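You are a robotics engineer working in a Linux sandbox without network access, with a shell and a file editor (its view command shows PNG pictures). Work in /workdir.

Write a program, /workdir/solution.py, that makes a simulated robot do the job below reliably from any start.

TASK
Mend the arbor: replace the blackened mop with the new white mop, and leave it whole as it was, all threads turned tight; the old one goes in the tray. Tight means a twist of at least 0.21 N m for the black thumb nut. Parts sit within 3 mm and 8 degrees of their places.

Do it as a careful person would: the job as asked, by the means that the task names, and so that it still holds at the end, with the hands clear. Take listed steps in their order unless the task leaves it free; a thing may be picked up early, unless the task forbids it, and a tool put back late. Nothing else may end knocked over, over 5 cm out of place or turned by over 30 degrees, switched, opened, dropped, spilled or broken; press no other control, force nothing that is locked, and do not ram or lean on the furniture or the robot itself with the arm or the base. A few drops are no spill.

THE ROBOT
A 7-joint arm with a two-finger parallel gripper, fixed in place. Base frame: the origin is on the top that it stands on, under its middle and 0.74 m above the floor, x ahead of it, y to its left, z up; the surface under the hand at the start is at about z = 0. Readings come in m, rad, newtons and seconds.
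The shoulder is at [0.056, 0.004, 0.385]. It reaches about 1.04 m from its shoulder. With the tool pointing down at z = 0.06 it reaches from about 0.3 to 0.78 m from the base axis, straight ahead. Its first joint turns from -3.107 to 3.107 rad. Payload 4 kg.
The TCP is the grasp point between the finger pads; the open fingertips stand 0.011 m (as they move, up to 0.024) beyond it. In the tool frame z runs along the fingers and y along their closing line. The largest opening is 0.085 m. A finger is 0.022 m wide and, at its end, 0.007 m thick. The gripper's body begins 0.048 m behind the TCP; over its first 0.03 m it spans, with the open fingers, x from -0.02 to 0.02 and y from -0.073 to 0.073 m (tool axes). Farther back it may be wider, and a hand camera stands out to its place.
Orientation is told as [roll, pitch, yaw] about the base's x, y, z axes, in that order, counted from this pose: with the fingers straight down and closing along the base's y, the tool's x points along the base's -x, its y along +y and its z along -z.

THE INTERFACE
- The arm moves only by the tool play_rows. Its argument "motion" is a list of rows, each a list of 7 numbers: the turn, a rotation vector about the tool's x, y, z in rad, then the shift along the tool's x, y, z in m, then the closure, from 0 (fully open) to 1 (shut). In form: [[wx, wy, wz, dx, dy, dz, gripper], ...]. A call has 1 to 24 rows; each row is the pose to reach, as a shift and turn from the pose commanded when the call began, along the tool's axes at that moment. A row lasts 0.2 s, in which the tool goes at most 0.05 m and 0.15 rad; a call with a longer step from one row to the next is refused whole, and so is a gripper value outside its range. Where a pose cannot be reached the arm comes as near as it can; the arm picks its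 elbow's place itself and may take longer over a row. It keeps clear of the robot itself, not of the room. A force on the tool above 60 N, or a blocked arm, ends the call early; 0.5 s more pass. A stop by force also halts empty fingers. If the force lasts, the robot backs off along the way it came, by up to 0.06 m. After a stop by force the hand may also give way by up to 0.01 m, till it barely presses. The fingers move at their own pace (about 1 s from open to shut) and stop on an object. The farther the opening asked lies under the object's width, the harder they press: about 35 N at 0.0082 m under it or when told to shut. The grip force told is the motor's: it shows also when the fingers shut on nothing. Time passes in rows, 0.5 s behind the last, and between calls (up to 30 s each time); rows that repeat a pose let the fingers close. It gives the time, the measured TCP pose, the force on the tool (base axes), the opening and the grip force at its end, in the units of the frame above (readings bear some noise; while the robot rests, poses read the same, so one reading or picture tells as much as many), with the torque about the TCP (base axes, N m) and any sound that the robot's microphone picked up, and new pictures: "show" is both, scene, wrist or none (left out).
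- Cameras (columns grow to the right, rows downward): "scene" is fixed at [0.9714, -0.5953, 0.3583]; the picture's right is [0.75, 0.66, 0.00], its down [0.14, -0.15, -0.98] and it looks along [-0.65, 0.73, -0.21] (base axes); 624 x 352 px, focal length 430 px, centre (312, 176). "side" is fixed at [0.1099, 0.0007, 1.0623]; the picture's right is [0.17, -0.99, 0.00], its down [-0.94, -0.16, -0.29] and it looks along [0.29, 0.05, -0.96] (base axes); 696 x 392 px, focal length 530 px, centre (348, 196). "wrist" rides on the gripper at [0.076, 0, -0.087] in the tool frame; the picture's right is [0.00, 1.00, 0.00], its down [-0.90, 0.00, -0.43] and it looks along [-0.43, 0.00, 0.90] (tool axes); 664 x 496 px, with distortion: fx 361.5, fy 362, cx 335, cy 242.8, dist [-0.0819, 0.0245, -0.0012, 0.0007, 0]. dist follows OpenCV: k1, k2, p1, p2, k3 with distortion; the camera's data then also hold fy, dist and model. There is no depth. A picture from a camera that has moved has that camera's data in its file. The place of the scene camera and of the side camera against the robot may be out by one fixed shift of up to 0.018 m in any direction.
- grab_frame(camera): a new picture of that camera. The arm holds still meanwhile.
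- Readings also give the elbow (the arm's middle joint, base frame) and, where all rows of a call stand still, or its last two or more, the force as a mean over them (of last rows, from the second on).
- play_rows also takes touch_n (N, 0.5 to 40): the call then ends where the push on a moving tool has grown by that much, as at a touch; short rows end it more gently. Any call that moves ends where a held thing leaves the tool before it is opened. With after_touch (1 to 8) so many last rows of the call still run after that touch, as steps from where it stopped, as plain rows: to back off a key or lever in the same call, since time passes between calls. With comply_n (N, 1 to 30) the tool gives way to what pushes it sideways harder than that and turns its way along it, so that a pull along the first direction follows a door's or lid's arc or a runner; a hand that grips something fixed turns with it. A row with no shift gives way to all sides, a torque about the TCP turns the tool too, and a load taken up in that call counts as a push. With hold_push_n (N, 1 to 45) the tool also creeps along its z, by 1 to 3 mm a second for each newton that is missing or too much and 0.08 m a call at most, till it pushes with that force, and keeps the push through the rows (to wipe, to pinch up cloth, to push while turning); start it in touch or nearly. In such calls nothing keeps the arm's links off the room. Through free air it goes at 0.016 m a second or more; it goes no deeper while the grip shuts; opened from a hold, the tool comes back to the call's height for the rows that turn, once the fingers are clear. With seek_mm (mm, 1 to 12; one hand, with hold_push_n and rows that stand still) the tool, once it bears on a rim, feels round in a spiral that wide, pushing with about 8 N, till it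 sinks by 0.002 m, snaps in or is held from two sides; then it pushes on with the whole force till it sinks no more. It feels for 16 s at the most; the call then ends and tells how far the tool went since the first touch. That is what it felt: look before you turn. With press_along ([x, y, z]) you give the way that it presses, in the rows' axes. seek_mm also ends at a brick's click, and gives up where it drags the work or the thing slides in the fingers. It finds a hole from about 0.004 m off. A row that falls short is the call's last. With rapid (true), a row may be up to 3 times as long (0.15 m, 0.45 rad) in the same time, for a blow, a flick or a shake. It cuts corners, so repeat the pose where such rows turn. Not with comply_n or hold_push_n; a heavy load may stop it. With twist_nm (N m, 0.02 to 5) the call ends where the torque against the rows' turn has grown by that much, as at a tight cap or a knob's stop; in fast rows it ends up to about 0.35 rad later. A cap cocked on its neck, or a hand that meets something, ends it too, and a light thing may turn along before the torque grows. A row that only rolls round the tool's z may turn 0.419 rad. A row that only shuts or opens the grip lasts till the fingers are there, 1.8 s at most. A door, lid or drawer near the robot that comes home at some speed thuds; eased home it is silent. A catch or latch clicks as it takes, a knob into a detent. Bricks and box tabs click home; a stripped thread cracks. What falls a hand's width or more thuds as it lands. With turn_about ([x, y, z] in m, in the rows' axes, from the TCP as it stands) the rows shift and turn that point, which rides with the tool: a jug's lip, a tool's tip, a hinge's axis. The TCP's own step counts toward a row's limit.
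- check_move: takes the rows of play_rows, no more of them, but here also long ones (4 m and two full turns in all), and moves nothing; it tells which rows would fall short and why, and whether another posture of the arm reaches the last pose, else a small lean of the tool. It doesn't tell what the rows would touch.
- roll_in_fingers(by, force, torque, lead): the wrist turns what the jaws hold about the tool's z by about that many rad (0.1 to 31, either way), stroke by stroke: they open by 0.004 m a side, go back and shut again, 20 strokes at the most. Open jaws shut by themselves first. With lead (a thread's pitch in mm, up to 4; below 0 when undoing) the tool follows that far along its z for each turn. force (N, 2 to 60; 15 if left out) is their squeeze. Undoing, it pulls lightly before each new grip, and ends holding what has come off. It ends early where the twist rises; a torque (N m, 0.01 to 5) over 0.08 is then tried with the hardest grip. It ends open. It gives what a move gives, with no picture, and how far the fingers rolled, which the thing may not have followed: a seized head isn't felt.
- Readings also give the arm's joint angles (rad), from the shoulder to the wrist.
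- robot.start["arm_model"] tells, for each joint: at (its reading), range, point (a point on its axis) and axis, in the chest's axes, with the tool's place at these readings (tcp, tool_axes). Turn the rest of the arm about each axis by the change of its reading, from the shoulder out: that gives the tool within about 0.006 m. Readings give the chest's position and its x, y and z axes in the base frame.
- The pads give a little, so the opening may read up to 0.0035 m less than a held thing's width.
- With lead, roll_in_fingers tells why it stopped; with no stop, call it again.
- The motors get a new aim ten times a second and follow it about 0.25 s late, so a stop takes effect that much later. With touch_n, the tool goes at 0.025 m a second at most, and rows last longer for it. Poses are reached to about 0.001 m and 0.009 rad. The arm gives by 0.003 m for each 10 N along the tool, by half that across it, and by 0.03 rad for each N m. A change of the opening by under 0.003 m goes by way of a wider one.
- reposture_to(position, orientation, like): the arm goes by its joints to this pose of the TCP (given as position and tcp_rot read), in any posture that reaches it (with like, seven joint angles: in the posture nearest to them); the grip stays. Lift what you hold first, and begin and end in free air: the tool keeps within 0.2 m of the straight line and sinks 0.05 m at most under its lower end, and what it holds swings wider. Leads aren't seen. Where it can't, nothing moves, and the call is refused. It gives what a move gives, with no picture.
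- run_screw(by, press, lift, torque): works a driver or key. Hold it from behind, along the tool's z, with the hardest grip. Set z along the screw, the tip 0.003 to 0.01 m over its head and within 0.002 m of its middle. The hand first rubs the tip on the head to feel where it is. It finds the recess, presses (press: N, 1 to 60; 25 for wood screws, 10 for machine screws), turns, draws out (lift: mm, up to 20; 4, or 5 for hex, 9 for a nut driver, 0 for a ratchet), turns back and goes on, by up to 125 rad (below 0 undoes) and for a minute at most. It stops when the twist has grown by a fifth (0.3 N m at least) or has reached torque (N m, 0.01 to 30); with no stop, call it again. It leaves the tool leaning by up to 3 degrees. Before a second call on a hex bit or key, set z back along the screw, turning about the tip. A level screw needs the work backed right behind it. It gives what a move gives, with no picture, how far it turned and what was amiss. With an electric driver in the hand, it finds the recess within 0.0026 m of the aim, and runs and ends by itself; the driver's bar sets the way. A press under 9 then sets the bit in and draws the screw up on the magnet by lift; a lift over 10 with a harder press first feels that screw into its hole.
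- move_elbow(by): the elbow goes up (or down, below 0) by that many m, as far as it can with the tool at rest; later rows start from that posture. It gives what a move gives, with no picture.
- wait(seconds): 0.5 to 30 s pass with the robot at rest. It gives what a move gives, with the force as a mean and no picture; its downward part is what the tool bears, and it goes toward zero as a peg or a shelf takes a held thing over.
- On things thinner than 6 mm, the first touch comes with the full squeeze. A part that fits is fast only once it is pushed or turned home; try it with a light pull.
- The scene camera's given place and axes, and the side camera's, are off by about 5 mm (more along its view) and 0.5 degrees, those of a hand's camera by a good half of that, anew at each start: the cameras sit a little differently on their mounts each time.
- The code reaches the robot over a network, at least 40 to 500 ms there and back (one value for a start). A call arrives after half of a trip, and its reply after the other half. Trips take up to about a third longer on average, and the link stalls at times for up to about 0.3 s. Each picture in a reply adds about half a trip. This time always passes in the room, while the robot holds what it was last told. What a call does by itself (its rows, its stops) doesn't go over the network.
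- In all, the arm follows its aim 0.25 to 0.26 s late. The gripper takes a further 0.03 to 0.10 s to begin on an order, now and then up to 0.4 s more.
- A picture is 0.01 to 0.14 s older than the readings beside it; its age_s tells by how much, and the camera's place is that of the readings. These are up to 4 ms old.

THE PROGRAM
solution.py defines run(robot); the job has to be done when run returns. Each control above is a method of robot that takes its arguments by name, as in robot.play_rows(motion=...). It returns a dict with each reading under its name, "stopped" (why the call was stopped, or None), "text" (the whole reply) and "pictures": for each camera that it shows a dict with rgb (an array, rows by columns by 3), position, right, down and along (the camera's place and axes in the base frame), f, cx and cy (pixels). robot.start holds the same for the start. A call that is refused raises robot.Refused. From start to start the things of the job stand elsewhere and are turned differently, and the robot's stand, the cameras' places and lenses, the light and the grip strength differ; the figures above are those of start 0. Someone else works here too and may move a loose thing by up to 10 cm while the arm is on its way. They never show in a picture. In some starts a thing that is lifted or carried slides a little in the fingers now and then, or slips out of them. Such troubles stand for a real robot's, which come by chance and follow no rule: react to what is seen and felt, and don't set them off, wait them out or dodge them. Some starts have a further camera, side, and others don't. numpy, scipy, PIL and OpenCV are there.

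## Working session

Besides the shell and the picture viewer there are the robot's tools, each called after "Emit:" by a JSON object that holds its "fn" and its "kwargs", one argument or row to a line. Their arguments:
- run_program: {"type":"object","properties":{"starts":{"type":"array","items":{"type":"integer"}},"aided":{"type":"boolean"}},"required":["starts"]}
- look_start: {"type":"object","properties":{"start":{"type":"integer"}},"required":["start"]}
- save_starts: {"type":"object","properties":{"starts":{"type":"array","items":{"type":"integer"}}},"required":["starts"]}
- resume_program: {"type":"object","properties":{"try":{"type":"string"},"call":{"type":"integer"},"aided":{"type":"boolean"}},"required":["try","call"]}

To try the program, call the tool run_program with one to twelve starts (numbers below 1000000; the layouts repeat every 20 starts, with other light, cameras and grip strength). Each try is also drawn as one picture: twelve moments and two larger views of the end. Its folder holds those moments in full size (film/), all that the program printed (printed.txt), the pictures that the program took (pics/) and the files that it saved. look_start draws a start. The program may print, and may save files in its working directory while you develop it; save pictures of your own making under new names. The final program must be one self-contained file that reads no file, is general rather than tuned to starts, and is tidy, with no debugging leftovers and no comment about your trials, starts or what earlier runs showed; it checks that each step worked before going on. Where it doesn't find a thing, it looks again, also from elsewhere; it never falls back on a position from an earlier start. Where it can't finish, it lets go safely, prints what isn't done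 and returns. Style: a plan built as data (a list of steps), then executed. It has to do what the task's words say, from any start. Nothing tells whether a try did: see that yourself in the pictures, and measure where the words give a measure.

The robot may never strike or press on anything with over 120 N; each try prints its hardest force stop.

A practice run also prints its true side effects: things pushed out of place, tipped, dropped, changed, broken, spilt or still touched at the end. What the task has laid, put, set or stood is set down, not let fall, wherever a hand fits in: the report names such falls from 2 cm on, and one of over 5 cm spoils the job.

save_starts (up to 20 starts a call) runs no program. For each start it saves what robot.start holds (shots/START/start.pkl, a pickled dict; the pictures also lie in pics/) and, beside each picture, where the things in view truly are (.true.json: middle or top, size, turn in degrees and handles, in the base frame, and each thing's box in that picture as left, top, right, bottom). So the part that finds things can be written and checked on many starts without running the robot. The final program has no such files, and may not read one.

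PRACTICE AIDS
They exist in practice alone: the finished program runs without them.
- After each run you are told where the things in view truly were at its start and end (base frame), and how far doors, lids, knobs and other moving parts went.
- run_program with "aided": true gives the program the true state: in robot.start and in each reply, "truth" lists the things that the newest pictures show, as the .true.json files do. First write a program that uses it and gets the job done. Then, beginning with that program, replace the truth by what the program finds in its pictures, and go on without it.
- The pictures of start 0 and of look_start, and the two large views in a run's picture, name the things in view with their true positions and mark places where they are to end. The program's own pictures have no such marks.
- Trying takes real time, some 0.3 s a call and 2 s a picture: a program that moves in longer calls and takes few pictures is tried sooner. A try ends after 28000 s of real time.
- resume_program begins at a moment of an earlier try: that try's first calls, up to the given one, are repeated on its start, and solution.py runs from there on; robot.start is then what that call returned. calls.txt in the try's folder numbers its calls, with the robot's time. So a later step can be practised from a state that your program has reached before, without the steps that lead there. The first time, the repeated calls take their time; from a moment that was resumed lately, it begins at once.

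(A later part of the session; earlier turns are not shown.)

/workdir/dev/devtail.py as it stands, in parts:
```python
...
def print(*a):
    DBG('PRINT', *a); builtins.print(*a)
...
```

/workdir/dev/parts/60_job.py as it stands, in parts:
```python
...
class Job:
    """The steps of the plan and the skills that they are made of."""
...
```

```bash
cd /workdir && cut -c1-230 runs/016_start0/trace.txt | sed -n 1,175p
```

```text
STEP find the things
shape 3 [0.3963,0.1718,0.] 0.349 0.629
1 8.3 repo n0 p[0.3962,0.1718,0.4198] y-2.73 q7 -0.2 ez 0.80 F[-0.1, 0.6, 0.3] M0.01 w0.0852  
2 pic[4] arbblo[0.392,0.18,0.083]/0 whimop[0.421,0.053,0.008]/0 braspa[0.392,0.18,0.112]/0 felmop[0.392,0.18,0.128]/0 stefla[0.392,0.18,0.14]/0 thunut[0.392,0.18,0.152]/0 blamop[0.392,0.18,0.095]/0
3 12.1 play n15 p[0.3974,0.1713,0.4199] y1.55 q7 -2.1 ez 0.80 F[0.0, -0.8, 0.1] M0.01 w0.0852  
4 pic[6] arbblo[0.392,0.18,0.083]/0 whimop[0.421,0.053,0.008]/0 braspa[0.392,0.18,0.112]/0 felmop[0.392,0.18,0.128]/0 stefla[0.392,0.18,0.14]/0 thunut[0.392,0.18,0.152]/0 blamop[0.392,0.18,0.095]/0
5 17.6 play n24 p[0.3966,0.1715,0.4201] y-1.42 q7 1.1 ez 0.79 F[0.5, 0.4, -0.4] M-0.02 w0.0852  
6 19.2 play n5 p[0.3963,0.1721,0.4194] y-0.73 q7 1.8 ez 0.79 F[0.3, -1.1, -0.3] M0.02 w0.0852  
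7 pic[9] arbblo[0.392,0.18,0.083]/0 whimop[0.421,0.053,0.008]/0 braspa[0.392,0.18,0.112]/0 felmop[0.392,0.18,0.128]/0 stefla[0.392,0.18,0.14]/0 thunut[0.392,0.18,0.152]/0 blamop[0.392,0.18,0.095]/0
shape 2 [0.3923,0.1798,0.] 0.524 0.555
shape 2 [0.6123,0.0278,0.] 0.785 0.931
part white mop [0.4222,0.0533,0.016] 0.795 1.000 0.021 0.896
part white mop [0.4203,0.0552,0.016] 0.801 1.000 0.020 0.792
part white mop [0.4229,0.0559,0.016] 0.792 1.000 0.021 0.854
shape 4 [0.2163,0.3718,0.] 0.000 0.663
8 23.4 play n6 p[0.4321,0.1599,0.2104] y-0.46 q7 1.8 ez 0.73 F[-0.1, 0.8, -0.7] M0.01 w0.0852  
9 pic[17] arbblo[0.392,0.18,0.083]/0 whimop[0.421,0.053,0.008]/0 braspa[0.392,0.18,0.112]/0 felmop[0.392,0.18,0.128]/0 stefla[0.392,0.18,0.14]/0 thunut[0.392,0.18,0.152]/0 blamop[0.392,0.18,0.095]/0
part thumb nut [0.3923,0.1816,0.159] 0.779 1.000 0.017 0.682
10 27.6 play n17 p[0.3507,0.1632,0.2101] y-2.71 q7 -0.1 ez 0.78 F[-0.5, 0.4, 0.1] M-0.02 w0.0852  
11 pic[20] arbblo[0.392,0.18,0.083]/0 whimop[0.421,0.053,0.008]/0 braspa[0.392,0.18,0.112]/0 felmop[0.392,0.18,0.128]/0 stefla[0.392,0.18,0.14]/0 thunut[0.392,0.18,0.152]/0 blamop[0.392,0.18,0.095]/0
part thumb nut [0.3943,0.18,0.159] 0.789 1.000 0.026 0.729
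12 31.7 play n17 p[0.4072,0.224,0.21] y1.32 q7 -2.0 ez 0.74 F[0.4, -0.5, -0.1] M0.03 w0.0852  
13 pic[23] arbblo[0.392,0.18,0.083]/0 whimop[0.421,0.053,0.008]/0 braspa[0.392,0.18,0.112]/0 felmop[0.392,0.18,0.128]/0 stefla[0.392,0.18,0.14]/0 thunut[0.392,0.18,0.152]/0 blamop[0.392,0.18,0.095]/0
part thumb nut [0.3919,0.1786,0.159] 0.772 1.000 0.006 0.771
part thumb nut [0.394,0.1787,0.159] 0.734 1.000 -0.019 0.812
part thumb nut [0.392,0.1787,0.159] 0.691 1.000 0.041 0.750
part thumb nut [0.3934,0.1811,0.159] 0.733 1.000 -0.023 0.828
part thumb nut [0.3922,0.1816,0.159] 0.782 1.000 0.019 0.667
part thumb nut [0.3944,0.1799,0.159] 0.791 1.000 0.015 0.708
part thumb nut [0.3919,0.1786,0.159] 0.758 1.000 0.005 0.781
part white mop [0.4221,0.0533,0.016] 0.711 1.000 0.021 0.875
part white mop [0.4203,0.0552,0.016] 0.721 1.000 0.020 0.792
part white mop [0.423,0.0558,0.016] 0.682 1.000 0.019 0.849
part white mop [0.4221,0.0569,0.016] 0.768 1.000 0.011 0.797
part white mop [0.4218,0.0546,0.016] 0.772 1.000 0.014 0.708
part thumb nut [0.3929,0.1797,0.159] 0.735 1.000 -0.003 0.786
part thumb nut [0.3931,0.1795,0.159] 0.688 1.000 0.056 0.714
part thumb nut [0.3929,0.18,0.159] 0.743 1.000 -0.004 0.849
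part thumb nut [0.3936,0.1797,0.159] 0.761 1.000 0.003 0.802
part thumb nut [0.3922,0.1796,0.159] 0.776 1.000 0.010 0.802
part thumb nut [0.3929,0.1803,0.159] 0.740 1.000 0.013 0.750
part white mop [0.4222,0.0534,0.016] 0.706 1.000 0.031 0.849
part white mop [0.4221,0.0534,0.016] 0.712 1.000 0.033 0.828
part white mop [0.422,0.0536,0.016] 0.677 1.000 0.032 0.839
part white mop [0.4225,0.0531,0.016] 0.752 1.000 0.032 0.818
part white mop [0.4218,0.0531,0.016] 0.751 1.000 0.035 0.714
mount [-0.81,2.13,-4.87,1.57,-1.19,-0.94] [6, 5] [1.38,0.79,0.]
STEP unscrew the nut
14 33.5 play n1 p[0.4045,0.2214,0.2097] y1.32 q7 -2.0 ez 0.74 F[-0.3, 0.0, 0.4] M-0.02 w0.0492  
15 pic[50] arbblo[0.392,0.18,0.083]/0 whimop[0.421,0.053,0.008]/0 braspa[0.392,0.18,0.112]/0 felmop[0.392,0.18,0.128]/0 stefla[0.392,0.18,0.14]/0 thunut[0.392,0.18,0.152]/0 blamop[0.392,0.18,0.095]/0
part thumb nut [0.3931,0.1802,0.159] 0.734 1.000 -0.002 0.854
16 35.0 play n4 p[0.3945,0.1809,0.2098] y1.32 q7 -1.9 ez 0.76 F[0.3, -0.5, -0.7] M0.00 w0.0492  
17 37.2 play{'touch_n': 8} n8 p[0.3944,0.1803,0.1716] y1.32 q7 -1.9 ez 0.74 F[-0.1, 0.3, -0.4] M0.00 w0.0492  
18 38.6 play n1 p[0.392,0.1809,0.1716] y1.32 q7 -1.9 ez 0.74 F[-3.2, 0.3, 0.9] M0.04 w0.0302  
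19 42.2 play{'twist_nm': 0.7} n11 p[0.3925,0.1791,0.1726] y-0.91 q7 0.9 ez 0.69 F[-2.1, -3.9, -3.0] M0.01 w0.0302  
20 43.6 play n1 p[0.3925,0.1791,0.1726] y-0.91 q7 0.9 ez 0.69 F[-0.7, 0.0, -0.6] M0.00 w0.0424  
21 47.1 play n11 p[0.393,0.1815,0.1732] y1.32 q7 -1.7 ez 0.73 F[-0.1, 0.1, -0.9] M-0.01 w0.0424  
22 48.3 play n1 p[0.3923,0.1812,0.1729] y1.32 q7 -1.7 ez 0.73 F[-2.8, 1.0, 0.8] M0.01 w0.0307  
23 51.9 play{'twist_nm': 0.7} n11 p[0.3925,0.1786,0.174] y-0.91 q7 0.9 ez 0.70 F[-3.2, -2.6, 1.0] M-0.02 w0.0307  
24 53.3 play n1 p[0.3926,0.1786,0.174] y-0.91 q7 0.9 ez 0.70 F[-0.4, -0.6, -0.2] M-0.01 w0.0420  
25 56.8 play n11 p[0.393,0.1818,0.1735] y1.31 q7 -1.6 ez 0.71 F[-0.3, 0.5, 0.0] M0.01 w0.0420  
26 58.0 play n1 p[0.3925,0.1818,0.1735] y1.32 q7 -1.6 ez 0.72 F[-2.5, 1.9, -0.5] M-0.02 w0.0311  
27 61.5 play{'twist_nm': 0.7} n11 p[0.3928,0.1782,0.1746] y-0.91 q7 0.9 ez 0.69 F[-1.8, -4.3, 0.9] M0.01 w0.0311  
28 63.0 play n1 p[0.3929,0.1781,0.1746] y-0.91 q7 0.9 ez 0.69 F[0.1, 0.5, -0.3] M0.03 w0.0421  
29 66.5 play n11 p[0.3937,0.181,0.1758] y1.32 q7 -1.6 ez 0.72 F[-0.5, -0.3, 0.3] M-0.03 w0.0421  
30 67.7 play n1 p[0.3918,0.1802,0.1754] y1.32 q7 -1.6 ez 0.72 F[-3.1, -0.2, 0.3] M0.00 w0.0310  
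31 71.2 play{'twist_nm': 0.7} n11 p[0.3922,0.1795,0.1763] y-0.91 q7 0.9 ez 0.69 F[-4.9, -4.8, 3.3] M-0.04 w0.0310  
32 73.0 play n1 p[0.3923,0.1795,0.1763] y-0.91 q7 0.9 ez 0.69 F[-0.6, -0.1, -0.3] M0.00 w0.0416  
33 76.5 play n11 p[0.3937,0.1808,0.1768] y1.32 q7 -1.6 ez 0.72 F[0.7, 0.3, -0.6] M-0.01 w0.0416  
34 77.7 play n1 p[0.3921,0.1813,0.1767] y1.32 q7 -1.6 ez 0.72 F[-2.5, 1.5, 0.9] M-0.02 w0.0304  
35 81.2 play{'twist_nm': 0.7} n11 p[0.3928,0.1784,0.1778] y-0.91 q7 0.9 ez 0.69 F[-1.6, -2.3, 2.8] M0.00 w0.0304  
36 82.1 play n1 p[0.3931,0.1805,0.1765] y-0.91 q7 0.9 ez 0.69 F[0.6, -0.3, 0.6] M0.02 w0.0424  
37 85.7 play n11 p[0.3934,0.1809,0.1774] y1.32 q7 -1.5 ez 0.70 F[-0.8, 0.1, 0.2] M-0.03 w0.0424  
38 86.8 play n1 p[0.3924,0.1812,0.177] y1.32 q7 -1.5 ez 0.70 F[-2.6, 1.4, -0.5] M-0.04 w0.0309  
39 90.4 play{'twist_nm': 0.7} n11 p[0.3927,0.1786,0.178] y-0.92 q7 1.0 ez 0.71 F[-3.2, -3.4, 3.8] M-0.03 w0.0309  
40 91.8 play n1 p[0.3927,0.1786,0.178] y-0.91 q7 1.0 ez 0.71 F[0.4, 0.3, 0.0] M0.01 w0.0421  
41 95.3 play n11 p[0.3928,0.1817,0.1787] y1.31 q7 -1.4 ez 0.69 F[0.0, 0.0, 0.2] M-0.01 w0.0421  
42 96.5 play n1 p[0.3924,0.1816,0.1783] y1.32 q7 -1.4 ez 0.69 F[-1.1, 1.6, 0.7] M-0.01 w0.0310  
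43 100.1 play{'twist_nm': 0.7} n11 p[0.393,0.1783,0.1793] y-0.91 q7 0.8 ez 0.68 F[-2.9, -3.3, 0.2] M-0.05 w0.0310  
44 101.5 play n1 p[0.393,0.1783,0.1793] y-0.91 q7 0.8 ez 0.68 F[0.2, 0.3, 0.1] M0.01 w0.0418  
45 105.2 play n11 p[0.3929,0.1803,0.1787] y1.31 q7 -1.5 ez 0.70 F[-0.5, -0.7, -0.7] M0.00 w0.0418  
46 106.4 play n1 p[0.3922,0.1809,0.1785] y1.32 q7 -1.5 ez 0.70 F[-2.8, 1.2, 0.4] M0.01 w0.0307  
47 109.9 play{'twist_nm': 0.7} n11 p[0.3922,0.1793,0.1795] y-0.91 q7 0.8 ez 0.68 F[-3.0, -4.8, -2.1] M0.02 w0.0302  
48 112.1 play n1 p[0.3922,0.1793,0.1795] y-0.91 q7 0.8 ez 0.68 F[0.6, 1.0, 0.6] M-0.04 w0.0425  
49 115.7 play n11 p[0.394,0.1804,0.1795] y1.31 q7 -1.6 ez 0.72 F[0.7, -0.2, -0.8] M-0.04 w0.0425  
50 116.8 play n1 p[0.3922,0.1808,0.1795] y1.32 q7 -1.6 ez 0.72 F[-2.6, 1.2, 0.6] M-0.01 w0.0307  
51 120.5 play{'twist_nm': 0.7} n11 p[0.3925,0.179,0.1802] y-0.91 q7 0.9 ez 0.68 F[-2.1, -2.2, -0.3] M-0.03 w0.0307  
52 121.5 play n1 p[0.3933,0.181,0.1809] y-0.91 q7 0.9 ez 0.68 F[0.1, -1.1, -0.3] M0.01 w0.0416  
53 125.0 play n11 p[0.3935,0.1799,0.1816] y1.32 q7 -1.6 ez 0.72 F[-0.6, 0.2, 0.2] M-0.02 w0.0416  
54 126.2 play n1 p[0.3921,0.1803,0.1813] y1.32 q7 -1.6 ez 0.72 F[-3.3, 0.4, 1.4] M-0.01 w0.0312  
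55 129.8 play{'twist_nm': 0.7} n11 p[0.3926,0.1797,0.182] y-0.90 q7 0.8 ez 0.68 F[-2.7, -1.2, -0.2] M0.00 w0.0312  
56 130.8 play{'touch_n': 6} n2 p[0.3928,0.1798,0.1871] y-0.91 q7 0.9 ez 0.68 F[-1.5, -1.6, -1.3] M0.02 w0.0312  
57 132.3 play{'touch_n': 12} n5 p[0.3938,0.1803,0.2107] y-0.91 q7 0.9 ez 0.69 F[0.5, 0.6, -0.6] M-0.05 w0.0312  
STEP lay the nut aside
59 136.2 play n15 p[0.4884,0.1194,0.2113] y-2.90 q7 -0.4 ez 0.72 F[0.3, 0.2, -0.4] M0.02 w0.0312  
60 137.4 play n3 p[0.4912,0.1209,0.0905] y-2.90 q7 -0.6 ez 0.66 F[0.9, 0.3, -0.2] M0.01 w0.0312  
61 pic[98] arbblo[0.392,0.18,0.083]/0 whimop[0.421,0.053,0.008]/0 braspa[0.392,0.18,0.112]/0 felmop[0.392,0.18,0.128]/0 stefla[0.392,0.18,0.14]/0 thunut[0.492,0.121,0.07]/0 blamop[0.392,0.18,0.095]/0
62 138.9 play n3 p[0.5335,0.1311,0.0914] y-2.90 q7 -0.5 ez 0.64 F[-0.3, 0.8, 0.2] M-0.01 w0.0312  
63 139.9 play n2 p[0.5334,0.1307,0.0618] y-2.90 q7 -0.5 ez 0.63 F[-0.4, 0.8, -0.9] M0.00 w0.0312  
64 142.2 play{'touch_n': 3} n9 p[0.5326,0.1311,0.0279] y-2.90 q7 -0.6 ez 0.60 F[-0.3, 1.6, 1.2] M0.02 w0.0312 stopped in row 9: the force on the tool changed by as much as was asked; the commanded pose now lies on the row's line, 
65 143.2 play n1 p[0.5328,0.1306,0.0278] y-2.91 q7 -0.6 ez 0.60 F[-0.5, -0.2, 0.1] M-0.02 w0.0429  
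66 144.6 play n4 p[0.5332,0.1321,0.0914] y-2.91 q7 -0.5 ez 0.65 F[-0.6, -0.6, -0.9] M0.00 w0.0429  
67 145.5 play n2 p[0.5044,0.1237,0.0926] y-2.91 q7 -0.6 ez 0.66 F[0.5, 0.2, -0.2] M-0.04 w0.0429  
68 pic[105] arbblo[0.392,0.18,0.083]/0 whimop[0.421,0.053,0.008]/0 braspa[0.392,0.18,0.112]/0 felmop[0.392,0.18,0.128]/0 stefla[0.392,0.18,0.14]/0 thunut[0.533,0.131,0.007]/0 blamop[0.392,0.18,0.095]/0
part thumb nut [0.5348,0.1311,0.014] 0.731 1.000 0.034 0.836
STEP lay the flange aside
70 147.3 play n5 p[0.5059,0.1256,0.2817] y-2.90 q7 -0.4 ez 0.74 F[0.3, 0.4, -0.4] M0.01 w0.0540  
71 148.8 play n4 p[0.3539,0.1655,0.2809] y-2.72 q7 -0.4 ez 0.79 F[0.3, -0.2, 0.1] M0.03 w0.0540  
72 149.9 play n2 p[0.3523,0.1646,0.2108] y-2.72 q7 -0.6 ez 0.76 F[-0.2, -0.2, -0.3] M0.00 w0.0540  
73 pic[112] arbblo[0.392,0.18,0.083]/0 whimop[0.421,0.053,0.008]/0 braspa[0.392,0.18,0.112]/0 felmop[0.392,0.18,0.128]/0 stefla[0.392,0.18,0.14]/0 thunut[0.533,0.131,0.007]/0 blamop[0.392,0.18,0.095]/0
part flange [0.3935,0.1801,0.145] 0.722 1.000 0.041 0.848
74 151.5 play n4 p[0.3934,0.1822,0.2098] y-2.72 q7 -0.5 ez 0.75 F[-1.1, -0.4, 0.5] M-0.03 w0.0540  
75 152.2 play{'touch_n': 8} n1 p[0.394,0.1814,0.2052] y-2.72 q7 -0.6 ez 0.75 F[0.1, 0.4, -0.2] M-0.01 w0.0540  
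76 154.6 play{'touch_n': 8} n9 p[0.3925,0.1807,0.1614] y-2.72 q7 -0.6 ez 0.73 F[-0.4, -0.8, 0.8] M-0.04 w0.0540  
77 156.2 play n1 p[0.3924,0.1805,0.1614] y-2.71 q7 -0.6 ez 0.73 F[0.1, -0.7, 0.8] M-0.03 w0.0350  
78 158.8 play{'touch_n': 12} n10 p[0.3932,0.18,0.2097] y-2.71 q7 -0.5 ez 0.75 F[-0.4, 0.3, -1.4] M-0.02 w0.0350  
80 160.4 play n3 p[0.4936,0.2116,0.2085] y-2.73 q7 -0.5 ez 0.70 F[-0.4, -0.1, 0.0] M-0.02 w0.0350  
81 161.6 play n3 p[0.4928,0.2129,0.0886] y-2.73 q7 -0.6 ez 0.64 F[0.5, -0.2, -1.4] M-0.02 w0.0350  
82 pic[122] arbblo[0.392,0.18,0.083]/0 whimop[0.421,0.053,0.008]/0 braspa[0.392,0.18,0.112]/0 felmop[0.392,0.18,0.128]/0 thunut[0.533,0.131,0.007]/0 blamop[0.392,0.18,0.095]/0
83 162.9 play n3 p[0.5323,0.2294,0.0897] y-2.73 q7 -0.5 ez 0.62 F[-0.6, -0.2, -1.9] M-0.01 w0.0350  
84 163.8 play n2 p[0.534,0.2298,0.0598] y-2.73 q7 -0.5 ez 0.60 F[-0.2, -0.6, -0.7] M0.03 w0.0350  
85 166.2 play{'touch_n': 3} n9 p[0.5322,0.2303,0.0265] y-2.73 q7 -0.6 ez 0.58 F[-0.2, -0.2, -0.6] M-0.01 w0.0347 stopped in row 9: the force on the tool changed by as much as was asked; the commanded pose now lies on the row's lin
86 167.2 play n1 p[0.5333,0.2305,0.0265] y-2.73 q7 -0.6 ez 0.58 F[-0.1, -0.7, 0.6] M0.00 w0.0480  
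87 168.5 play n4 p[0.5342,0.2309,0.0885] y-2.73 q7 -0.5 ez 0.62 F[0.2, -0.5, 0.2] M0.01 w0.0480  
88 169.5 play n2 p[0.5074,0.2187,0.0899] y-2.73 q7 -0.6 ez 0.64 F[0.5, 0.2, 0.4] M-0.03 w0.0480  
89 pic[129] arbblo[0.392,0.18,0.083]/0 whimop[0.421,0.053,0.008]/0 braspa[0.392,0.18,0.112]/0 felmop[0.392,0.18,0.128]/0 stefla[0.531,0.23,0.005]/0 thunut[0.533,0.131,0.007]/0 blamop[0.392,0.18,0.095]/0
part flange [0.5332,0.2305,0.01] 0.784 1.000 0.028 0.633
STEP lay the red mop aside
91 171.1 play n3 p[0.5055,0.2196,0.2107] y-2.73 q7 -0.5 ez 0.70 F[-0.4, -0.1, 0.3] M-0.01 w0.0681  
92 172.6 play n5 p[0.3543,0.1622,0.2096] y-2.72 q7 -0.6 ez 0.76 F[-0.6, 0.8, -0.2] M-0.04 w0.0681  
93 pic[135] arbblo[0.392,0.18,0.083]/0 whimop[0.421,0.053,0.008]/0 braspa[0.392,0.18,0.112]/0 felmop[0.392,0.18,0.128]/0 stefla[0.531,0.23,0.005]/0 thunut[0.533,0.131,0.007]/0 blamop[0.392,0.18,0.095]/0
part red mop [0.3934,0.1802,0.135] 0.704 0.999 0.039 0.832
94 174.2 play n4 p[0.3933,0.181,0.2096] y-2.72 q7 -0.5 ez 0.75 F[0.4, -0.1, -0.3] M0.02 w0.0681  
95 175.3 play{'touch_n': 8} n2 p[0.3922,0.1801,0.1943] y-2.72 q7 -0.6 ez 0.74 F[0.0, -0.8, -0.5] M-0.01 w0.0681  
96 178.1 play{'touch_n': 8} n11 p[0.3924,0.1806,0.1439] y-2.72 q7 -0.7 ez 0.72 F[0.1, 0.0, -0.3] M-0.01 w0.0681  
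97 179.3 play n1 p[0.3924,0.1804,0.144] y-2.72 q7 -0.7 ez 0.72 F[0.4, -1.3, -0.2] M0.00 w0.0497  
98 182.6 play{'touch_n': 12} n14 p[0.3947,0.1804,0.21] y-2.72 q7 -0.6 ez 0.75 F[-0.6, 0.1, -0.3] M0.01 w0.0497  
100 184.6 play n5 p[0.5098,0.2987,0.208] y-2.62 q7 -0.4 ez 0.67 F[0.4, 1.0, -0.7] M0.02 w0.0497  
101 185.8 play n3 p[0.5117,0.2978,0.087] y-2.61 q7 -0.5 ez 0.61 F[0.6, 0.0, -0.2] M0.01 w0.0497  
102 pic[145] arbblo[0.392,0.18,0.083]/0 whimop[0.421,0.053,0.008]/0 braspa[0.392,0.18,0.112]/0 felmop[0.51,0.297,0.071]/1 stefla[0.531,0.23,0.005]/0 thunut[0.533,0.131,0.007]/0 blamop[0.392,0.18,0.095]/0
103 187.1 play n3 p[0.5492,0.3223,0.09] y-2.62 q7 -0.5 ez 0.58 F[0.6, 1.0, -0.4] M0.01 w0.0497  
104 188.1 play n2 p[0.5502,0.3205,0.058] y-2.62 q7 -0.5 ez 0.57 F[-0.3, 0.6, 0.2] M0.01 w0.0497  
105 190.5 play{'touch_n': 3} n9 p[0.5485,0.3194,0.0235] y-2.62 q7 -0.5 ez 0.55 F[-1.0, 0.1, 0.9] M0.00 w0.0497 stopped in row 9: the force on the tool changed by as much as was asked; the commanded pose now lies on the row's line,
106 191.4 play n1 p[0.5485,0.3194,0.0234] y-2.62 q7 -0.5 ez 0.55 F[-0.2, -0.2, 0.3] M0.01 w0.0623  
107 192.8 play n4 p[0.5472,0.319,0.0904] y-2.62 q7 -0.4 ez 0.59 F[0.5, 0.1, 0.7] M0.01 w0.0623  
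108 193.8 play n2 p[0.5226,0.3045,0.0906] y-2.62 q7 -0.5 ez 0.61 F[0.7, -0.3, 0.7] M-0.02 w0.0623  
109 pic[152] arbblo[0.392,0.18,0.083]/0 whimop[0.421,0.053,0.008]/0 braspa[0.392,0.18,0.112]/0 felmop[0.548,0.319,0.007]/0 stefla[0.531,0.23,0.005]/0 thunut[0.533,0.131,0.007]/0 blamop[0.392,0.18,0.095]/0
part red mop [0.5492,0.3195,0.014] 0.751 1.000 0.038 0.990
STEP lay the spacer aside
111 196.0 play n3 p[0.5232,0.3077,0.2085] y-2.62 q7 -0.4 ez 0.66 F[0.5, 0.0, 0.4] M-0.01 w0.0408  
112 198.5 play n6 p[0.3539,0.1615,0.211] y-2.71 q7 -0.5 ez 0.76 F[0.0, -0.1, -0.1] M-0.04 w0.0408  
113 pic[158] arbblo[0.392,0.18,0.083]/0 whimop[0.421,0.053,0.008]/0 braspa[0.392,0.18,0.112]/0 felmop[0.548,0.319,0.007]/0 stefla[0.531,0.23,0.005]/0 thunut[0.533,0.131,0.007]/0 blamop[0.392,0.18,0.095]/0
part spacer [0.3934,0.1798,0.121] 0.716 0.745 0.025 0.871
114 200.0 play n4 p[0.3952,0.1809,0.2099] y-2.71 q7 -0.5 ez 0.75 F[0.3, 0.3, -0.2] M-0.03 w0.0408  
115 201.8 play{'touch_n': 8} n3 p[0.3954,0.1809,0.1821] y-2.71 q7 -0.6 ez 0.73 F[-1.1, 1.1, -0.3] M0.03 w0.0408  
116 204.3 play{'touch_n': 8} n10 p[0.3932,0.1808,0.132] y-2.71 q7 -0.6 ez 0.71 F[-0.3, 0.0, -0.2] M0.02 w0.0408  
117 205.5 play n1 p[0.3933,0.1808,0.1323] y-2.71 q7 -0.6 ez 0.71 F[1.0, -0.4, 0.1] M0.02 w0.0213  
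118 209.3 play{'touch_n': 12} n16 p[0.3937,0.1803,0.211] y-2.71 q7 -0.5 ez 0.75 F[0.3, -0.2, -1.4] M-0.01 w0.0213  
120 211.2 play n5 p[0.5678,0.1674,0.2106] y-2.86 q7 -0.4 ez 0.68 F[0.2, -0.1, -0.9] M0.00 w0.0213  
121 212.6 play n3 p[0.5648,0.1688,0.0905] y-2.85 q7 -0.5 ez 0.62 F[-0.4, 0.3, -0.2] M0.01 w0.0213  
122 pic[168] arbblo[0.392,0.18,0.083]/0 whimop[0.421,0.053,0.008]/0 felmop[0.548,0.319,0.007]/0 stefla[0.531,0.23,0.005]/0 thunut[0.533,0.131,0.007]/0 blamop[0.392,0.18,0.095]/0
123 214.0 play n3 p[0.6067,0.181,0.0893] y-2.85 q7 -0.4 ez 0.59 F[0.2, -0.9, -0.1] M0.00 w0.0213  
124 215.1 play n2 p[0.6072,0.1815,0.0631] y-2.85 q7 -0.4 ez 0.58 F[0.2, 0.1, -0.3] M-0.04 w0.0213  
125 217.6 play{'touch_n': 3} n9 p[0.6082,0.179,0.0292] y-2.85 q7 -0.4 ez 0.56 F[-0.3, -0.6, 0.7] M0.03 w0.0213 stopped in row 9: the force on the tool changed by as much as was asked; the commanded pose now lies on the row's line,
126 218.7 play n1 p[0.6086,0.1792,0.0291] y-2.85 q7 -0.4 ez 0.56 F[-0.5, -0.1, -0.3] M0.02 w0.0343  
127 220.1 play n4 p[0.6078,0.1788,0.0896] y-2.85 q7 -0.4 ez 0.60 F[-0.6, 1.0, -0.8] M0.01 w0.0343  
128 221.1 play n2 p[0.5809,0.1692,0.0899] y-2.85 q7 -0.4 ez 0.62 F[0.7, -0.6, 0.1] M0.00 w0.0343  
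129 pic[175] arbblo[0.392,0.18,0.083]/0 whimop[0.421,0.053,0.008]/0 braspa[0.607,0.179,0.009]/0 felmop[0.548,0.319,0.007]/0 stefla[0.531,0.23,0.005]/0 thunut[0.533,0.131,0.007]/0 blamop[0.392,0.18,0.095]/0
part spacer [0.6088,0.1794,0.018] 0.839 1.000 0.056 0.672
STEP put the blackened mop in the tray
130 check would fall short: row 2, 3, 4 (row 2: joint 4 at its end (1 is at the shoulder);
131 check would fall short: row 2, 3, 4 (row 2: joint 4 at its end (1 is at the shoulder);
132 check would fall short: row 2, 3, 4 (row 2: joint 4 at its end (1 is at the shoulder);
134 223.8 play n5 p[0.5824,0.1682,0.2778] y-2.85 q7 -0.3 ez 0.70 F[0.1, 0.6, -0.3] M0.00 w0.0744  
135 225.6 play n6 p[0.3479,0.1887,0.2789] y2.97 q7 -1.0 ez 0.79 F[-0.1, -0.4, -0.4] M-0.01 w0.0744  
```

```bash
cd /workdir && cat > dev/tr.sh <<'EOF'
#!/bin/bash
# usage: dev/tr.sh RUNDIR from-pattern nlines   (short trace; only truth of the named part)
f=/workdir/runs/$1/trace.txt
grep -n "" $f | sed -n "/$2/,\$p" | head -${3:-60} | sed -E 's/^[0-9]+://; s/stopped in row ([0-9]+): the force on the tool changed.*/TOUCH\1/; s/; the commanded pose is now the measured one/ MEAS/; s/ q7 [-0-9.]+ ez [0-9.]+//; s/arbblo\[[^]]*\]\/0 //' | { if [ -n "$4" ]; then python3 -c "
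import sys,re
for l in sys.stdin:
    if ' pic[' in l:
        w=l.split(); l=' '.join(w[:2]+[x for x in w[2:] if re.match('$4',x)])+'\n'
    sys.stdout.write(l)"; else cat; fi; } | cut -c1-200
EOF
chmod +x dev/tr.sh; dev/tr.sh 016_start0 "STEP put the blackened" 130 'braspa|whimop|blamop'
```

```text
STEP put the blackened mop in the tray
130 check would fall short: row 2, 3, 4 (row 2: joint 4 at its end (1 is at the shoulder);
131 check would fall short: row 2, 3, 4 (row 2: joint 4 at its end (1 is at the shoulder);
132 check would fall short: row 2, 3, 4 (row 2: joint 4 at its end (1 is at the shoulder);
134 223.8 play n5 p[0.5824,0.1682,0.2778] y-2.85 F[0.1, 0.6, -0.3] M0.00 w0.0744  
135 225.6 play n6 p[0.3479,0.1887,0.2789] y2.97 F[-0.1, -0.4, -0.4] M-0.01 w0.0744  
136 227.3 play n2 p[0.3489,0.1873,0.2106] y2.97 F[-0.8, 0.1, 0.5] M0.00 w0.0744  
137 pic[185] whimop[0.421,0.053,0.008]/0 braspa[0.607,0.179,0.009]/0 blamop[0.392,0.18,0.095]/0
part blackened mop [0.3932,0.1802,0.103] 0.661 0.712 0.025 0.891
138 229.7 play n5 p[0.3892,0.1794,0.2102] y2.96 F[-0.1, 1.1, 0.2] M0.03 w0.0744  
139 232.2 play{'touch_n': 8} n4 p[0.3902,0.181,0.1632] y2.96 F[0.1, -0.4, 0.9] M0.00 w0.0744  
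140 234.9 play{'touch_n': 8} n11 p[0.3906,0.1798,0.1116] y2.96 F[-0.2, 0.1, -0.3] M0.01 w0.0744  
141 236.1 play n1 p[0.3906,0.1798,0.1116] y2.96 F[0.5, -0.7, 0.1] M-0.01 w0.0547  
142 240.7 play{'touch_n': 12} n20 p[0.3896,0.1812,0.2099] y2.96 F[1.0, -0.3, 0.0] M0.03 w0.0547  
144 243.1 play n5 p[0.4925,0.0245,0.2108] y-3.10 F[-1.1, 1.0, 0.4] M-0.02 w0.0547  
145 pic[194] whimop[0.421,0.053,0.008]/0 braspa[0.607,0.179,0.009]/0 blamop[0.494,0.025,0.194]/1
shape 2 [0.6143,0.0258,0.] 0.785 0.916
146 246.1 play n6 p[0.6102,0.0277,0.2112] y-3.10 F[-0.1, -0.4, -0.2] M0.00 w0.0547  
147 247.8 play n6 p[0.6109,0.0266,0.0634] y-3.10 F[0.0, -0.2, -0.9] M0.01 w0.0547  
148 250.2 play{'touch_n': 3} n9 p[0.6121,0.0257,0.0287] y-3.10 F[0.5, -0.3, -1.2] M0.00 w0.0547 TOUCH9
149 pic[199] whimop[0.421,0.053,0.008]/0 braspa[0.607,0.179,0.009]/0 blamop[0.613,0.026,0.012]/1
150 251.3 play n1 p[0.6116,0.0258,0.0286] y-3.10 F[-0.6, 0.2, 0.7] M0.00 w0.0659  
151 253.1 play n6 p[0.6107,0.0255,0.0909] y-3.10 F[-0.9, 0.6, -0.3] M-0.01 w0.0659  
152 254.4 play n3 p[0.6117,0.0248,0.214] y-3.10 F[-0.4, -0.2, 0.7] M0.02 w0.0659  
153 255.7 play n3 p[0.4961,0.0221,0.211] y-3.10 F[0.1, -0.1, -0.9] M-0.01 w0.0659  
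154 pic[204] whimop[0.421,0.053,0.008]/0 braspa[0.607,0.179,0.009]/0 blamop[0.613,0.026,0.012]/0
shape 2 [0.6123,0.0258,0.] 0.785 0.718
part blackened mop [0.6137,0.0261,0.02] 0.710 0.901 0.021 0.984
STEP put the white mop on
156 258.4 play n5 p[0.3911,0.0599,0.2112] y2.96 F[0.3, -0.3, 0.4] M-0.02 w0.0741  
157 260.3 play n3 p[0.3927,0.0592,0.0924] y2.97 F[-0.1, 0.8, -0.4] M0.01 w0.0741  
158 pic[211] whimop[0.421,0.053,0.008]/0 braspa[0.607,0.179,0.009]/0 blamop[0.613,0.026,0.012]/0
part white mop [0.4223,0.0531,0.016] 0.767 1.000 0.033 0.839
159 261.6 play n3 p[0.4223,0.0525,0.0913] y2.97 F[0.1, -0.9, -0.6] M0.02 w0.0741  
160 262.8 play{'touch_n': 8} n2 p[0.4218,0.0535,0.077] y2.97 F[0.5, -0.4, -0.4] M-0.03 w0.0741  
161 265.5 play{'touch_n': 8} n11 p[0.4236,0.0542,0.0268] y2.97 F[-0.5, 0.1, 0.6] M-0.01 w0.0741  
162 266.7 play n1 p[0.4236,0.0541,0.0271] y2.97 F[-0.4, -0.1, 0.7] M0.04 w0.0557  
163 pic[217] whimop[0.421,0.054,0.008]/0 braspa[0.607,0.179,0.009]/0 blamop[0.613,0.026,0.012]/0
part white mop [0.4238,0.0546,0.0172] 0.739 0.798 0.019 0.823
165 268.5 play n5 p[0.4254,0.0532,0.2107] y2.97 F[0.6, 0.6, -0.2] M-0.01 w0.0557  
166 270.2 play n5 p[0.3538,0.1618,0.2107] y-2.71 F[-0.6, -0.4, -0.5] M0.01 w0.0557  
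167 pic[222] whimop[0.352,0.161,0.192]/0 braspa[0.607,0.179,0.009]/0 blamop[0.613,0.026,0.012]/0
part spacer [0.3936,0.1802,0.087] 0.577 0.767 0.022 0.645
part white mop [0.3541,0.1617,0.2008] 0.758 0.836 0.020 0.776
hold [0.05,-0.56,9.9] [0.32,0.26,9.84]
168 272.6 play n8 p[0.3949,0.1809,0.2117] y-2.71 F[1.1, -0.2, -0.5] M0.00 w0.0557  
169 277.5 play{'touch_n': 5} n20 p[0.3941,0.1806,0.1174] y-2.71 F[-0.3, -0.4, 1.3] M0.01 w0.0557 TOUCH20
170 278.4 play n1 p[0.3941,0.1807,0.1174] y-2.71 F[0.0, 0.1, 0.0] M0.01 w0.0690  
171 280.0 play n5 p[0.3941,0.1818,0.2106] y-2.71 F[0.2, 0.1, 0.1] M-0.02 w0.0690  
172 281.0 play n2 p[0.3532,0.1641,0.21] y-2.71 F[0.5, -0.3, 0.0] M0.02 w0.0690  
173 pic[231] whimop[0.392,0.18,0.095]/0 braspa[0.607,0.179,0.009]/0 blamop[0.613,0.026,0.012]/0
part white mop [0.3932,0.1803,0.103] 0.642 0.912 0.033 0.812
STEP put the spacer back
175 283.7 play n6 p[0.5819,0.1707,0.2092] y-2.85 F[0.2, 0.2, 1.4] M-0.01 w0.0396  
176 284.9 play n3 p[0.5825,0.1684,0.0872] y-2.85 F[0.4, -0.9, 1.6] M0.01 w0.0396  
177 pic[237] whimop[0.392,0.18,0.095]/0 braspa[0.607,0.179,0.009]/0 blamop[0.613,0.026,0.012]/0
part spacer [0.6084,0.1788,0.018] 0.856 1.000 0.054 0.836
178 286.4 play n3 p[0.6085,0.1789,0.088] y-2.85 F[0.1, -0.3, -0.3] M-0.03 w0.0396  
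179 287.4 play{'touch_n': 8} n1 p[0.6087,0.1795,0.0778] y-2.85 F[-0.4, 0.2, 0.0] M0.00 w0.0396  
180 290.1 play{'touch_n': 8} n10 p[0.6092,0.1791,0.0284] y-2.85 F[-0.5, -0.2, 0.1] M-0.02 w0.0396  
181 291.7 play n1 p[0.6092,0.1791,0.0287] y-2.85 F[0.1, 0.7, 0.5] M-0.01 w0.0212  
182 pic[243] whimop[0.392,0.18,0.095]/0 braspa[0.607,0.178,0.009]/0 blamop[0.613,0.026,0.012]/0
PRINT put the spacer back: the spacer doesn't sit square in the fingers
183 292.9 wait{'seconds': 0.5} n0 p[0.6092,0.1791,0.0287] y-2.85 F[0.7, 0.3, 0.7] M0.01 w0.0212  
184 298.4 play{'touch_n': 25} n24 p[0.6084,0.1788,0.1464] y-2.85 F[0.6, 0.2, -0.2] M0.02 w0.0212  
185 301.8 play{'touch_n': 25} n13 p[0.6092,0.1795,0.2098] y-2.85 F[0.3, 0.6, -0.6] M0.00 w0.0208  
186 303.9 play n8 p[0.3922,0.1807,0.4149] y-2.72 F[0.8, 0.1, -0.5] M-0.03 w0.0208  
187 306.2 move{'by': 0.2} n0 p[0.3926,0.1809,0.4152] y-2.72 F[0.5, -0.2, -1.2] M0.01 w0.0208  ['out of reach, approached as far as the arm can: row 1']
188 pic[250] whimop[0.392,0.18,0.095]/0 braspa[0.391,0.18,0.396]/0 blamop[0.613,0.026,0.012]/0
189 308.8 play n15 p[0.3922,0.1785,0.4188] y2.54 F[0.4, -0.5, 0.6] M0.01 w0.0208  ['out of reach, approached as far as the arm can: row 9 (row 9: joint 6, 7 at its end (1 is at the shoulder); short by
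PRINT put the spacer back: the arm out of reach
190 309.9 wait{'seconds': 0.5} n0 p[0.3921,0.1784,0.4189] y2.54 F[-0.5, 0.5, -0.4] M0.00 w0.0208  
191 310.7 repo n0 p[0.3921,0.1784,0.4188] y2.54 F[-0.4, 0.8, -0.5] M-0.02 w0.0208  
192 312.8 play n8 p[0.3917,0.1804,0.4203] y-2.71 F[0.3, 0.7, 0.3] M-0.01 w0.0208  
193 315.9 move{'by': 0.2} n0 p[0.3917,0.1805,0.4202] y-2.71 F[0.4, -0.6, -0.3] M0.01 w0.0208  ['out of reach, approached as far as the arm can: row 1']
194 pic[257] whimop[0.392,0.18,0.095]/0 braspa[0.39,0.18,0.4]/0 blamop[0.613,0.026,0.012]/0
195 318.7 play n15 p[0.3913,0.1793,0.4185] y2.54 F[0.4, 1.4, -0.5] M0.02 w0.0208  ['out of reach, approached as far as the arm can: row 9 (row 9: joint 6, 7 at its end (1 is at the shoulder); short by
PRINT put the spacer back: the arm out of reach
196 319.8 wait{'seconds': 0.5} n0 p[0.3913,0.1793,0.4183] y2.55 F[0.1, 0.3, -0.6] M0.01 w0.0208  
197 320.6 repo n0 p[0.3905,0.1787,0.4179] y2.55 F[-0.3, -0.4, 0.3] M0.03 w0.0208  
198 323.5 play n8 p[0.3933,0.1798,0.4189] y-2.71 F[0.4, 0.7, 0.1] M-0.03 w0.0208  
199 326.6 move{'by': 0.2} n0 p[0.3933,0.18,0.419] y-2.71 F[-0.3, -0.3, -0.3] M0.00 w0.0208  ['out of reach, approached as far as the arm can: row 1']
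200 pic[264] whimop[0.392,0.18,0.095]/0 braspa[0.391,0.179,0.399]/0 blamop[0.613,0.026,0.012]/0
201 329.4 play n15 p[0.3926,0.1772,0.4186] y2.54 F[-0.7, 0.2, -0.7] M-0.02 w0.0208  ['out of reach, approached as far as the arm can: row 9 (row 9: joint 6, 7 at its end (1 is at the shoulder); short 
PRINT put the spacer back: the arm out of reach
202 330.4 wait{'seconds': 0.5} n0 p[0.3926,0.1771,0.4187] y2.54 F[-0.2, -0.2, -1.3] M0.03 w0.0208  
203 331.2 repo n0 p[0.3926,0.1771,0.4187] y2.54 F[-0.2, -0.7, -0.4] M0.03 w0.0208  
204 333.4 play n8 p[0.3939,0.1793,0.4196] y-2.71 F[-0.4, 0.5, -0.1] M-0.01 w0.0208  
205 336.3 move{'by': 0.2} n0 p[0.3941,0.1791,0.4198] y-2.72 F[0.0, 0.9, -0.5] M-0.01 w0.0208  ['out of reach, approached as far as the arm can: row 1']
206 pic[271] whimop[0.392,0.18,0.095]/0 braspa[0.392,0.178,0.4]/0 blamop[0.613,0.026,0.012]/0
207 339.0 play n15 p[0.3923,0.1783,0.4189] y2.54 F[-0.4, -0.5, 0.2] M0.00 w0.0208  ['out of reach, approached as far as the arm can: row 9 (row 9: joint 6, 7 at its end (1 is at the shoulder); short b
PRINT put the spacer back: the arm out of reach
208 340.1 wait{'seconds': 0.5} n0 p[0.3922,0.1782,0.419] y2.55 F[-0.1, -0.4, 0.0] M0.01 w0.0208  
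209 340.9 repo n0 p[0.3922,0.1782,0.4189] y2.55 F[-0.6, -0.4, 0.4] M0.00 w0.0208  
210 343.1 play n8 p[0.3933,0.1794,0.42] y-2.71 F[-0.4, -0.7, -1.1] M0.04 w0.0208  
211 346.1 move{'by': 0.2} n0 p[0.3934,0.1792,0.42] y-2.71 F[0.0, -0.7, -1.3] M0.02 w0.0208  ['out of reach, approached as far as the arm can: row 1']
212 pic[278] whimop[0.392,0.18,0.095]/0 braspa[0.391,0.178,0.4]/0 blamop[0.613,0.026,0.012]/0
213 348.9 play n15 p[0.3929,0.1787,0.4187] y2.55 F[0.0, 0.0, -0.1] M-0.02 w0.0208  ['out of reach, approached as far as the arm can: row 9 (row 9: joint 6, 7 at its end (1 is at the shoulder); short b
PRINT put the spacer back: the arm out of reach
215 350.1 repo n0 p[0.3929,0.1785,0.4189] y2.55 F[0.3, -0.7, 0.4] M-0.02 w0.0208  
216 352.1 play n7 p[0.568,0.1681,0.2088] y-2.85 F[-0.5, 0.4, -0.8] M-0.02 w0.0208  
217 353.4 play n3 p[0.5663,0.1653,0.0881] y-2.85 F[0.9, -0.6, -0.1] M0.03 w0.0208  
218 pic[285] whimop[0.392,0.18,0.095]/0 blamop[0.613,0.026,0.012]/0
219 354.9 play n3 p[0.6093,0.1783,0.0888] y-2.85 F[0.9, -0.2, -0.5] M-0.01 w0.0208  
220 356.1 play n2 p[0.6083,0.1809,0.065] y-2.85 F[0.0, 0.6, -0.6] M0.01 w0.0208  
221 358.5 play{'touch_n': 3} n9 p[0.6093,0.1798,0.0289] y-2.85 F[-0.2, -0.4, 0.4] M0.01 w0.0208 TOUCH9
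222 359.5 play n1 p[0.6093,0.18,0.0288] y-2.85 F[-0.1, -0.6, -0.3] M0.00 w0.0343  
223 360.9 play n4 p[0.6095,0.181,0.0894] y-2.85 F[-0.3, -0.5, 0.1] M-0.05 w0.0343  
224 361.8 play n2 p[0.5814,0.1732,0.0889] y-2.85 F[-1.2, -0.3, 1.1] M0.01 w0.0343  
225 pic[292] whimop[0.392,0.18,0.095]/0 braspa[0.607,0.179,0.009]/0 blamop[0.613,0.026,0.012]/0
part spacer [0.6085,0.1799,0.018] 0.861 1.000 0.053 0.773
226 363.0 wait{'seconds': 0.5} n0 p[0.5807,0.1728,0.0887] y-2.85 F[0.0, -0.4, 0.4] M0.02 w0.0343  
227 364.0 play n1 p[0.5807,0.1728,0.0887] y-2.85 F[-0.7, -0.4, -0.8] M-0.01 w0.0460  
228 369.4 play{'touch_n': 25} n24 p[0.5791,0.1725,0.2094] y-2.85 F[-0.4, -0.3, -1.0] M0.02 w0.0460  
229 371.6 play n8 p[0.3951,0.181,0.417] y-2.71 F[1.1, 0.0, 0.4] M0.00 w0.0460  
230 373.9 move{'by': 0.2} n0 p[0.395,0.1813,0.4159] y-2.71 F[0.2, 0.0, -0.2] M0.00 w0.0460  ['out of reach, approached as far as the arm can: row 1']
231 pic[299] whimop[0.392,0.18,0.095]/0 braspa[0.607,0.179,0.009]/0 blamop[0.613,0.026,0.012]/0
232 376.4 play n15 p[0.3919,0.1785,0.4181] y2.55 F[0.1, 0.0, -1.3] M-0.01 w0.0460  ['out of reach, approached as far as the arm can: row 9 (row 9: joint 6, 7 at its end (1 is at the shoulder); short b
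PRINT While letting go: the arm out of reach
PRINT Not done: put the spacer back; put the red mop back; put the flange back; put the nut back; tighten the nut; stand clear
```

```bash
cd /workdir
cat dev/vis.py dev/mont.py; cat > dev/rp.py <<'EOF'
import pickle, numpy as np, cv2, glob, sys
sys.path.insert(0,'/workdir/dev')
def DBG(*a):
    if VERB: print(*[np.round(x,4) if isinstance(x,(np.ndarray,float,np.floating)) else x for x in a])
VERB=True
for f in sorted(glob.glob('/workdir/dev/parts/*.py')): exec(open(f).read())
def load(run): return pickle.load(open('/workdir/runs/%s/log.pkl'%run,'rb'))
def reading(log,i):
    for e in log[:i][::-1]:
        if e[0]!='dbg' and 'position' in e[2]: return e[2]
def mount(log):
    m=np.zeros(6)
    for e in log:
        if e[0]=='dbg' and e[1][0]=='mount': m=e[1][1]/1e3
    return m
def pic(log,i): return log[i][2]['pictures']['wrist']
class FakeRobot:
    def __init__(s,r): s.start=r
def job_at(log,i):
    j=Job(FakeRobot(reading(log,i))); j.mount=mount(log); return j
def crop(log,i,box=(200,150,470,420),s=2):
    im=pic(log,i)['rgb'][box[1]:box[3],box[0]:box[2]]
    return cv2.resize(im,None,fx=s,fy=s,interpolation=cv2.INTER_CUBIC)
def mont(ims,cols=3,name='/workdir/pics/m.png'):
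    h=max(i.shape[0] for i in ims); w=max(i.shape[1] for i in ims)
    rows=(len(ims)+cols-1)//cols; M=np.zeros((rows*h,cols*w,3),np.uint8)
    for k,i in enumerate(ims): M[k//cols*h:k//cols*h+i.shape[0],k%cols*w:k%cols*w+i.shape[1]]=i
    cv2.imwrite(name,M[...,::-1])
EOF
grep -n "pic\[\|PRINT" runs/016_start3/trace.txt | grep -B1 PRINT | cut -c1-200 | head -20;  grep -n "pic\[\|PRINT" runs/016_start6/trace.txt | grep -B1 PRINT | cut -c1-200 | head -20
```

```text
import sys;sys.path.insert(0,'/workdir/dev')
import pickle,time,glob
from mont import *; from data import *
DBG=[]
for f in sorted(glob.glob('/workdir/dev/parts/[123]*.py')): exec(open(f).read())
np.set_printoptions(precision=2,suppress=True,linewidth=200)
def mk(pic,l,mount=np.zeros(6)):
    R=Rotation.from_euler('xyz',l['tcp_rot']).as_matrix()@np.diag([-1.,1,-1])
    b=finger_balls(l['width']); b[:,:3]=b[:,:3]@R.T+l['position']
    return View(pic,mount,b)
def terr(s,T,per): return '%5.1f %4.0f s%.2f'%(apart(s.place[:2],T[:2])*1e3,(np.degrees(s.yaw)-T[2]+per/2)%per-per/2,s.score)
import pickle,numpy as np,cv2,sys
from PIL import Image
def mont(ims,cols,path='/workdir/pics/m.png'):
    h=max(i.shape[0] for i in ims); w=max(i.shape[1] for i in ims)
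    ims=[np.pad(i,((0,h-i.shape[0]),(0,w-i.shape[1]),(0,0))) for i in ims]
    while len(ims)%cols: ims.append(ims[0]*0)
    Image.fromarray(np.vstack([np.hstack(ims[r:r+cols]) for r in range(0,len(ims),cols)])).save(path)
def lab(im,t):
    im=np.ascontiguousarray(im); cv2.putText(im,str(t),(4,16),0,0.5,(255,255,0),1); return im
243:195 pic[255] arbblo[0.441,0.499,0.083]/0 whimop[0.441,0.499,0.095]/0 braspa[0.227,0.478,0.009]/0 felmop[0.266,0.614,0.007]/0 stefla[0.297,0.53,0.005]/0 thunut[0.411,0.353,0.007]/0 blamop[0.086,0.3
249:PRINT put the spacer back: the fingers didn't close on the spacer
--
283:219 pic[296] arbblo[0.441,0.499,0.083]/0 whimop[0.441,0.499,0.095]/0 braspa[0.209,0.401,0.009]/0 felmop[0.266,0.614,0.007]/0 stefla[0.297,0.53,0.005]/0 thunut[0.411,0.353,0.007]/0 blamop[0.086,0.3
284:PRINT put the spacer back: the spacer doesn't sit square in the fingers
--
306:232 pic[320] arbblo[0.441,0.499,0.083]/0 whimop[0.441,0.499,0.095]/0 braspa[0.413,0.464,0.19]/0 felmop[0.266,0.614,0.007]/0 stefla[0.297,0.53,0.005]/0 thunut[0.411,0.353,0.007]/0 blamop[0.086,0.30
308:PRINT put the spacer back: the spacer doesn't sit square in the fingers
--
329:243 pic[344] arbblo[0.441,0.499,0.083]/0 whimop[0.441,0.499,0.095]/0 braspa[0.413,0.467,0.193]/0 felmop[0.266,0.614,0.007]/0 stefla[0.297,0.53,0.005]/0 thunut[0.411,0.353,0.007]/0 blamop[0.086,0.3
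331:PRINT put the spacer back: the spacer doesn't sit square in the fingers
--
352:254 pic[368] arbblo[0.441,0.499,0.083]/0 whimop[0.441,0.499,0.095]/0 braspa[0.413,0.466,0.189]/0 felmop[0.266,0.614,0.007]/0 stefla[0.297,0.53,0.005]/0 thunut[0.411,0.353,0.007]/0 blamop[0.086,0.3
354:PRINT put the spacer back: the spacer doesn't sit square in the fingers
--
374:265 pic[391] arbblo[0.441,0.499,0.083]/0 whimop[0.441,0.499,0.095]/0 braspa[0.412,0.468,0.189]/0 felmop[0.266,0.614,0.007]/0 stefla[0.297,0.53,0.005]/0 thunut[0.411,0.353,0.007]/0 blamop[0.086,0.3
376:PRINT put the spacer back: the spacer doesn't sit square in the fingers
--
397:286 pic[415] arbblo[0.441,0.499,0.083]/0 whimop[0.441,0.499,0.095]/0 braspa[0.317,0.419,0.009]/0 felmop[0.266,0.614,0.007]/0 stefla[0.297,0.53,0.005]/0 thunut[0.411,0.353,0.007]/0 blamop[0.086,0.3
413:PRINT Not done: put the spacer back; put the red mop back; put the flange back; put the nut back; tighten the nut; stand clear
232:182 pic[244] arbblo[0.484,0.027,0.083]/0 whimop[0.484,0.027,0.095]/0 braspa[0.594,-0.152,0.009]/0 felmop[0.634,0.03,0.007]/0 stefla[0.404,-0.099,0.005]/0 thunut[0.514,-0.119,0.007]/0 blamop[0.855,
233:PRINT put the spacer back: the spacer doesn't sit square in the fingers
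236:PRINT put the spacer back: the arm stopped in row 8: the held thing left the tool; the commanded pose is now the measured one
--
273:205 pic[286] arbblo[0.484,0.027,0.083]/0 whimop[0.484,0.027,0.095]/0 braspa[0.595,-0.152,0.009]/0 felmop[0.634,0.03,0.007]/0 stefla[0.404,-0.099,0.005]/0 thunut[0.514,-0.119,0.007]/0 blamop[0.855,
274:PRINT put the spacer back: the spacer doesn't sit square in the fingers
--
299:218 pic[313] arbblo[0.484,0.027,0.083]/0 whimop[0.484,0.027,0.095]/0 braspa[0.438,0.024,0.186]/0 felmop[0.634,0.03,0.007]/0 stefla[0.404,-0.099,0.005]/0 thunut[0.514,-0.119,0.007]/0 blamop[0.855,-
302:PRINT put the spacer back: the spacer doesn't sit square in the fingers
--
325:229 pic[340] arbblo[0.484,0.027,0.083]/0 whimop[0.484,0.027,0.095]/0 braspa[0.439,0.023,0.187]/0 felmop[0.634,0.03,0.007]/0 stefla[0.404,-0.099,0.005]/0 thunut[0.514,-0.119,0.007]/0 blamop[0.855,-
327:PRINT put the spacer back: the spacer doesn't sit square in the fingers
--
350:240 pic[366] arbblo[0.484,0.027,0.083]/0 whimop[0.484,0.027,0.095]/0 braspa[0.438,0.023,0.186]/0 felmop[0.634,0.03,0.007]/0 stefla[0.404,-0.099,0.005]/0 thunut[0.514,-0.119,0.007]/0 blamop[0.855,-
353:PRINT put the spacer back: the spacer doesn't sit square in the fingers
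--
375:262 pic[392] arbblo[0.484,0.027,0.083]/0 whimop[0.484,0.027,0.095]/0 braspa[0.589,-0.074,0.009]/0 felmop[0.634,0.03,0.007]/0 stefla[0.404,-0.099,0.005]/0 thunut[0.514,-0.119,0.007]/0 blamop[0.855,
392:PRINT Not done: put the spacer back; put the red mop back; put the flange back; put the nut back; tighten the nut; stand clear
```

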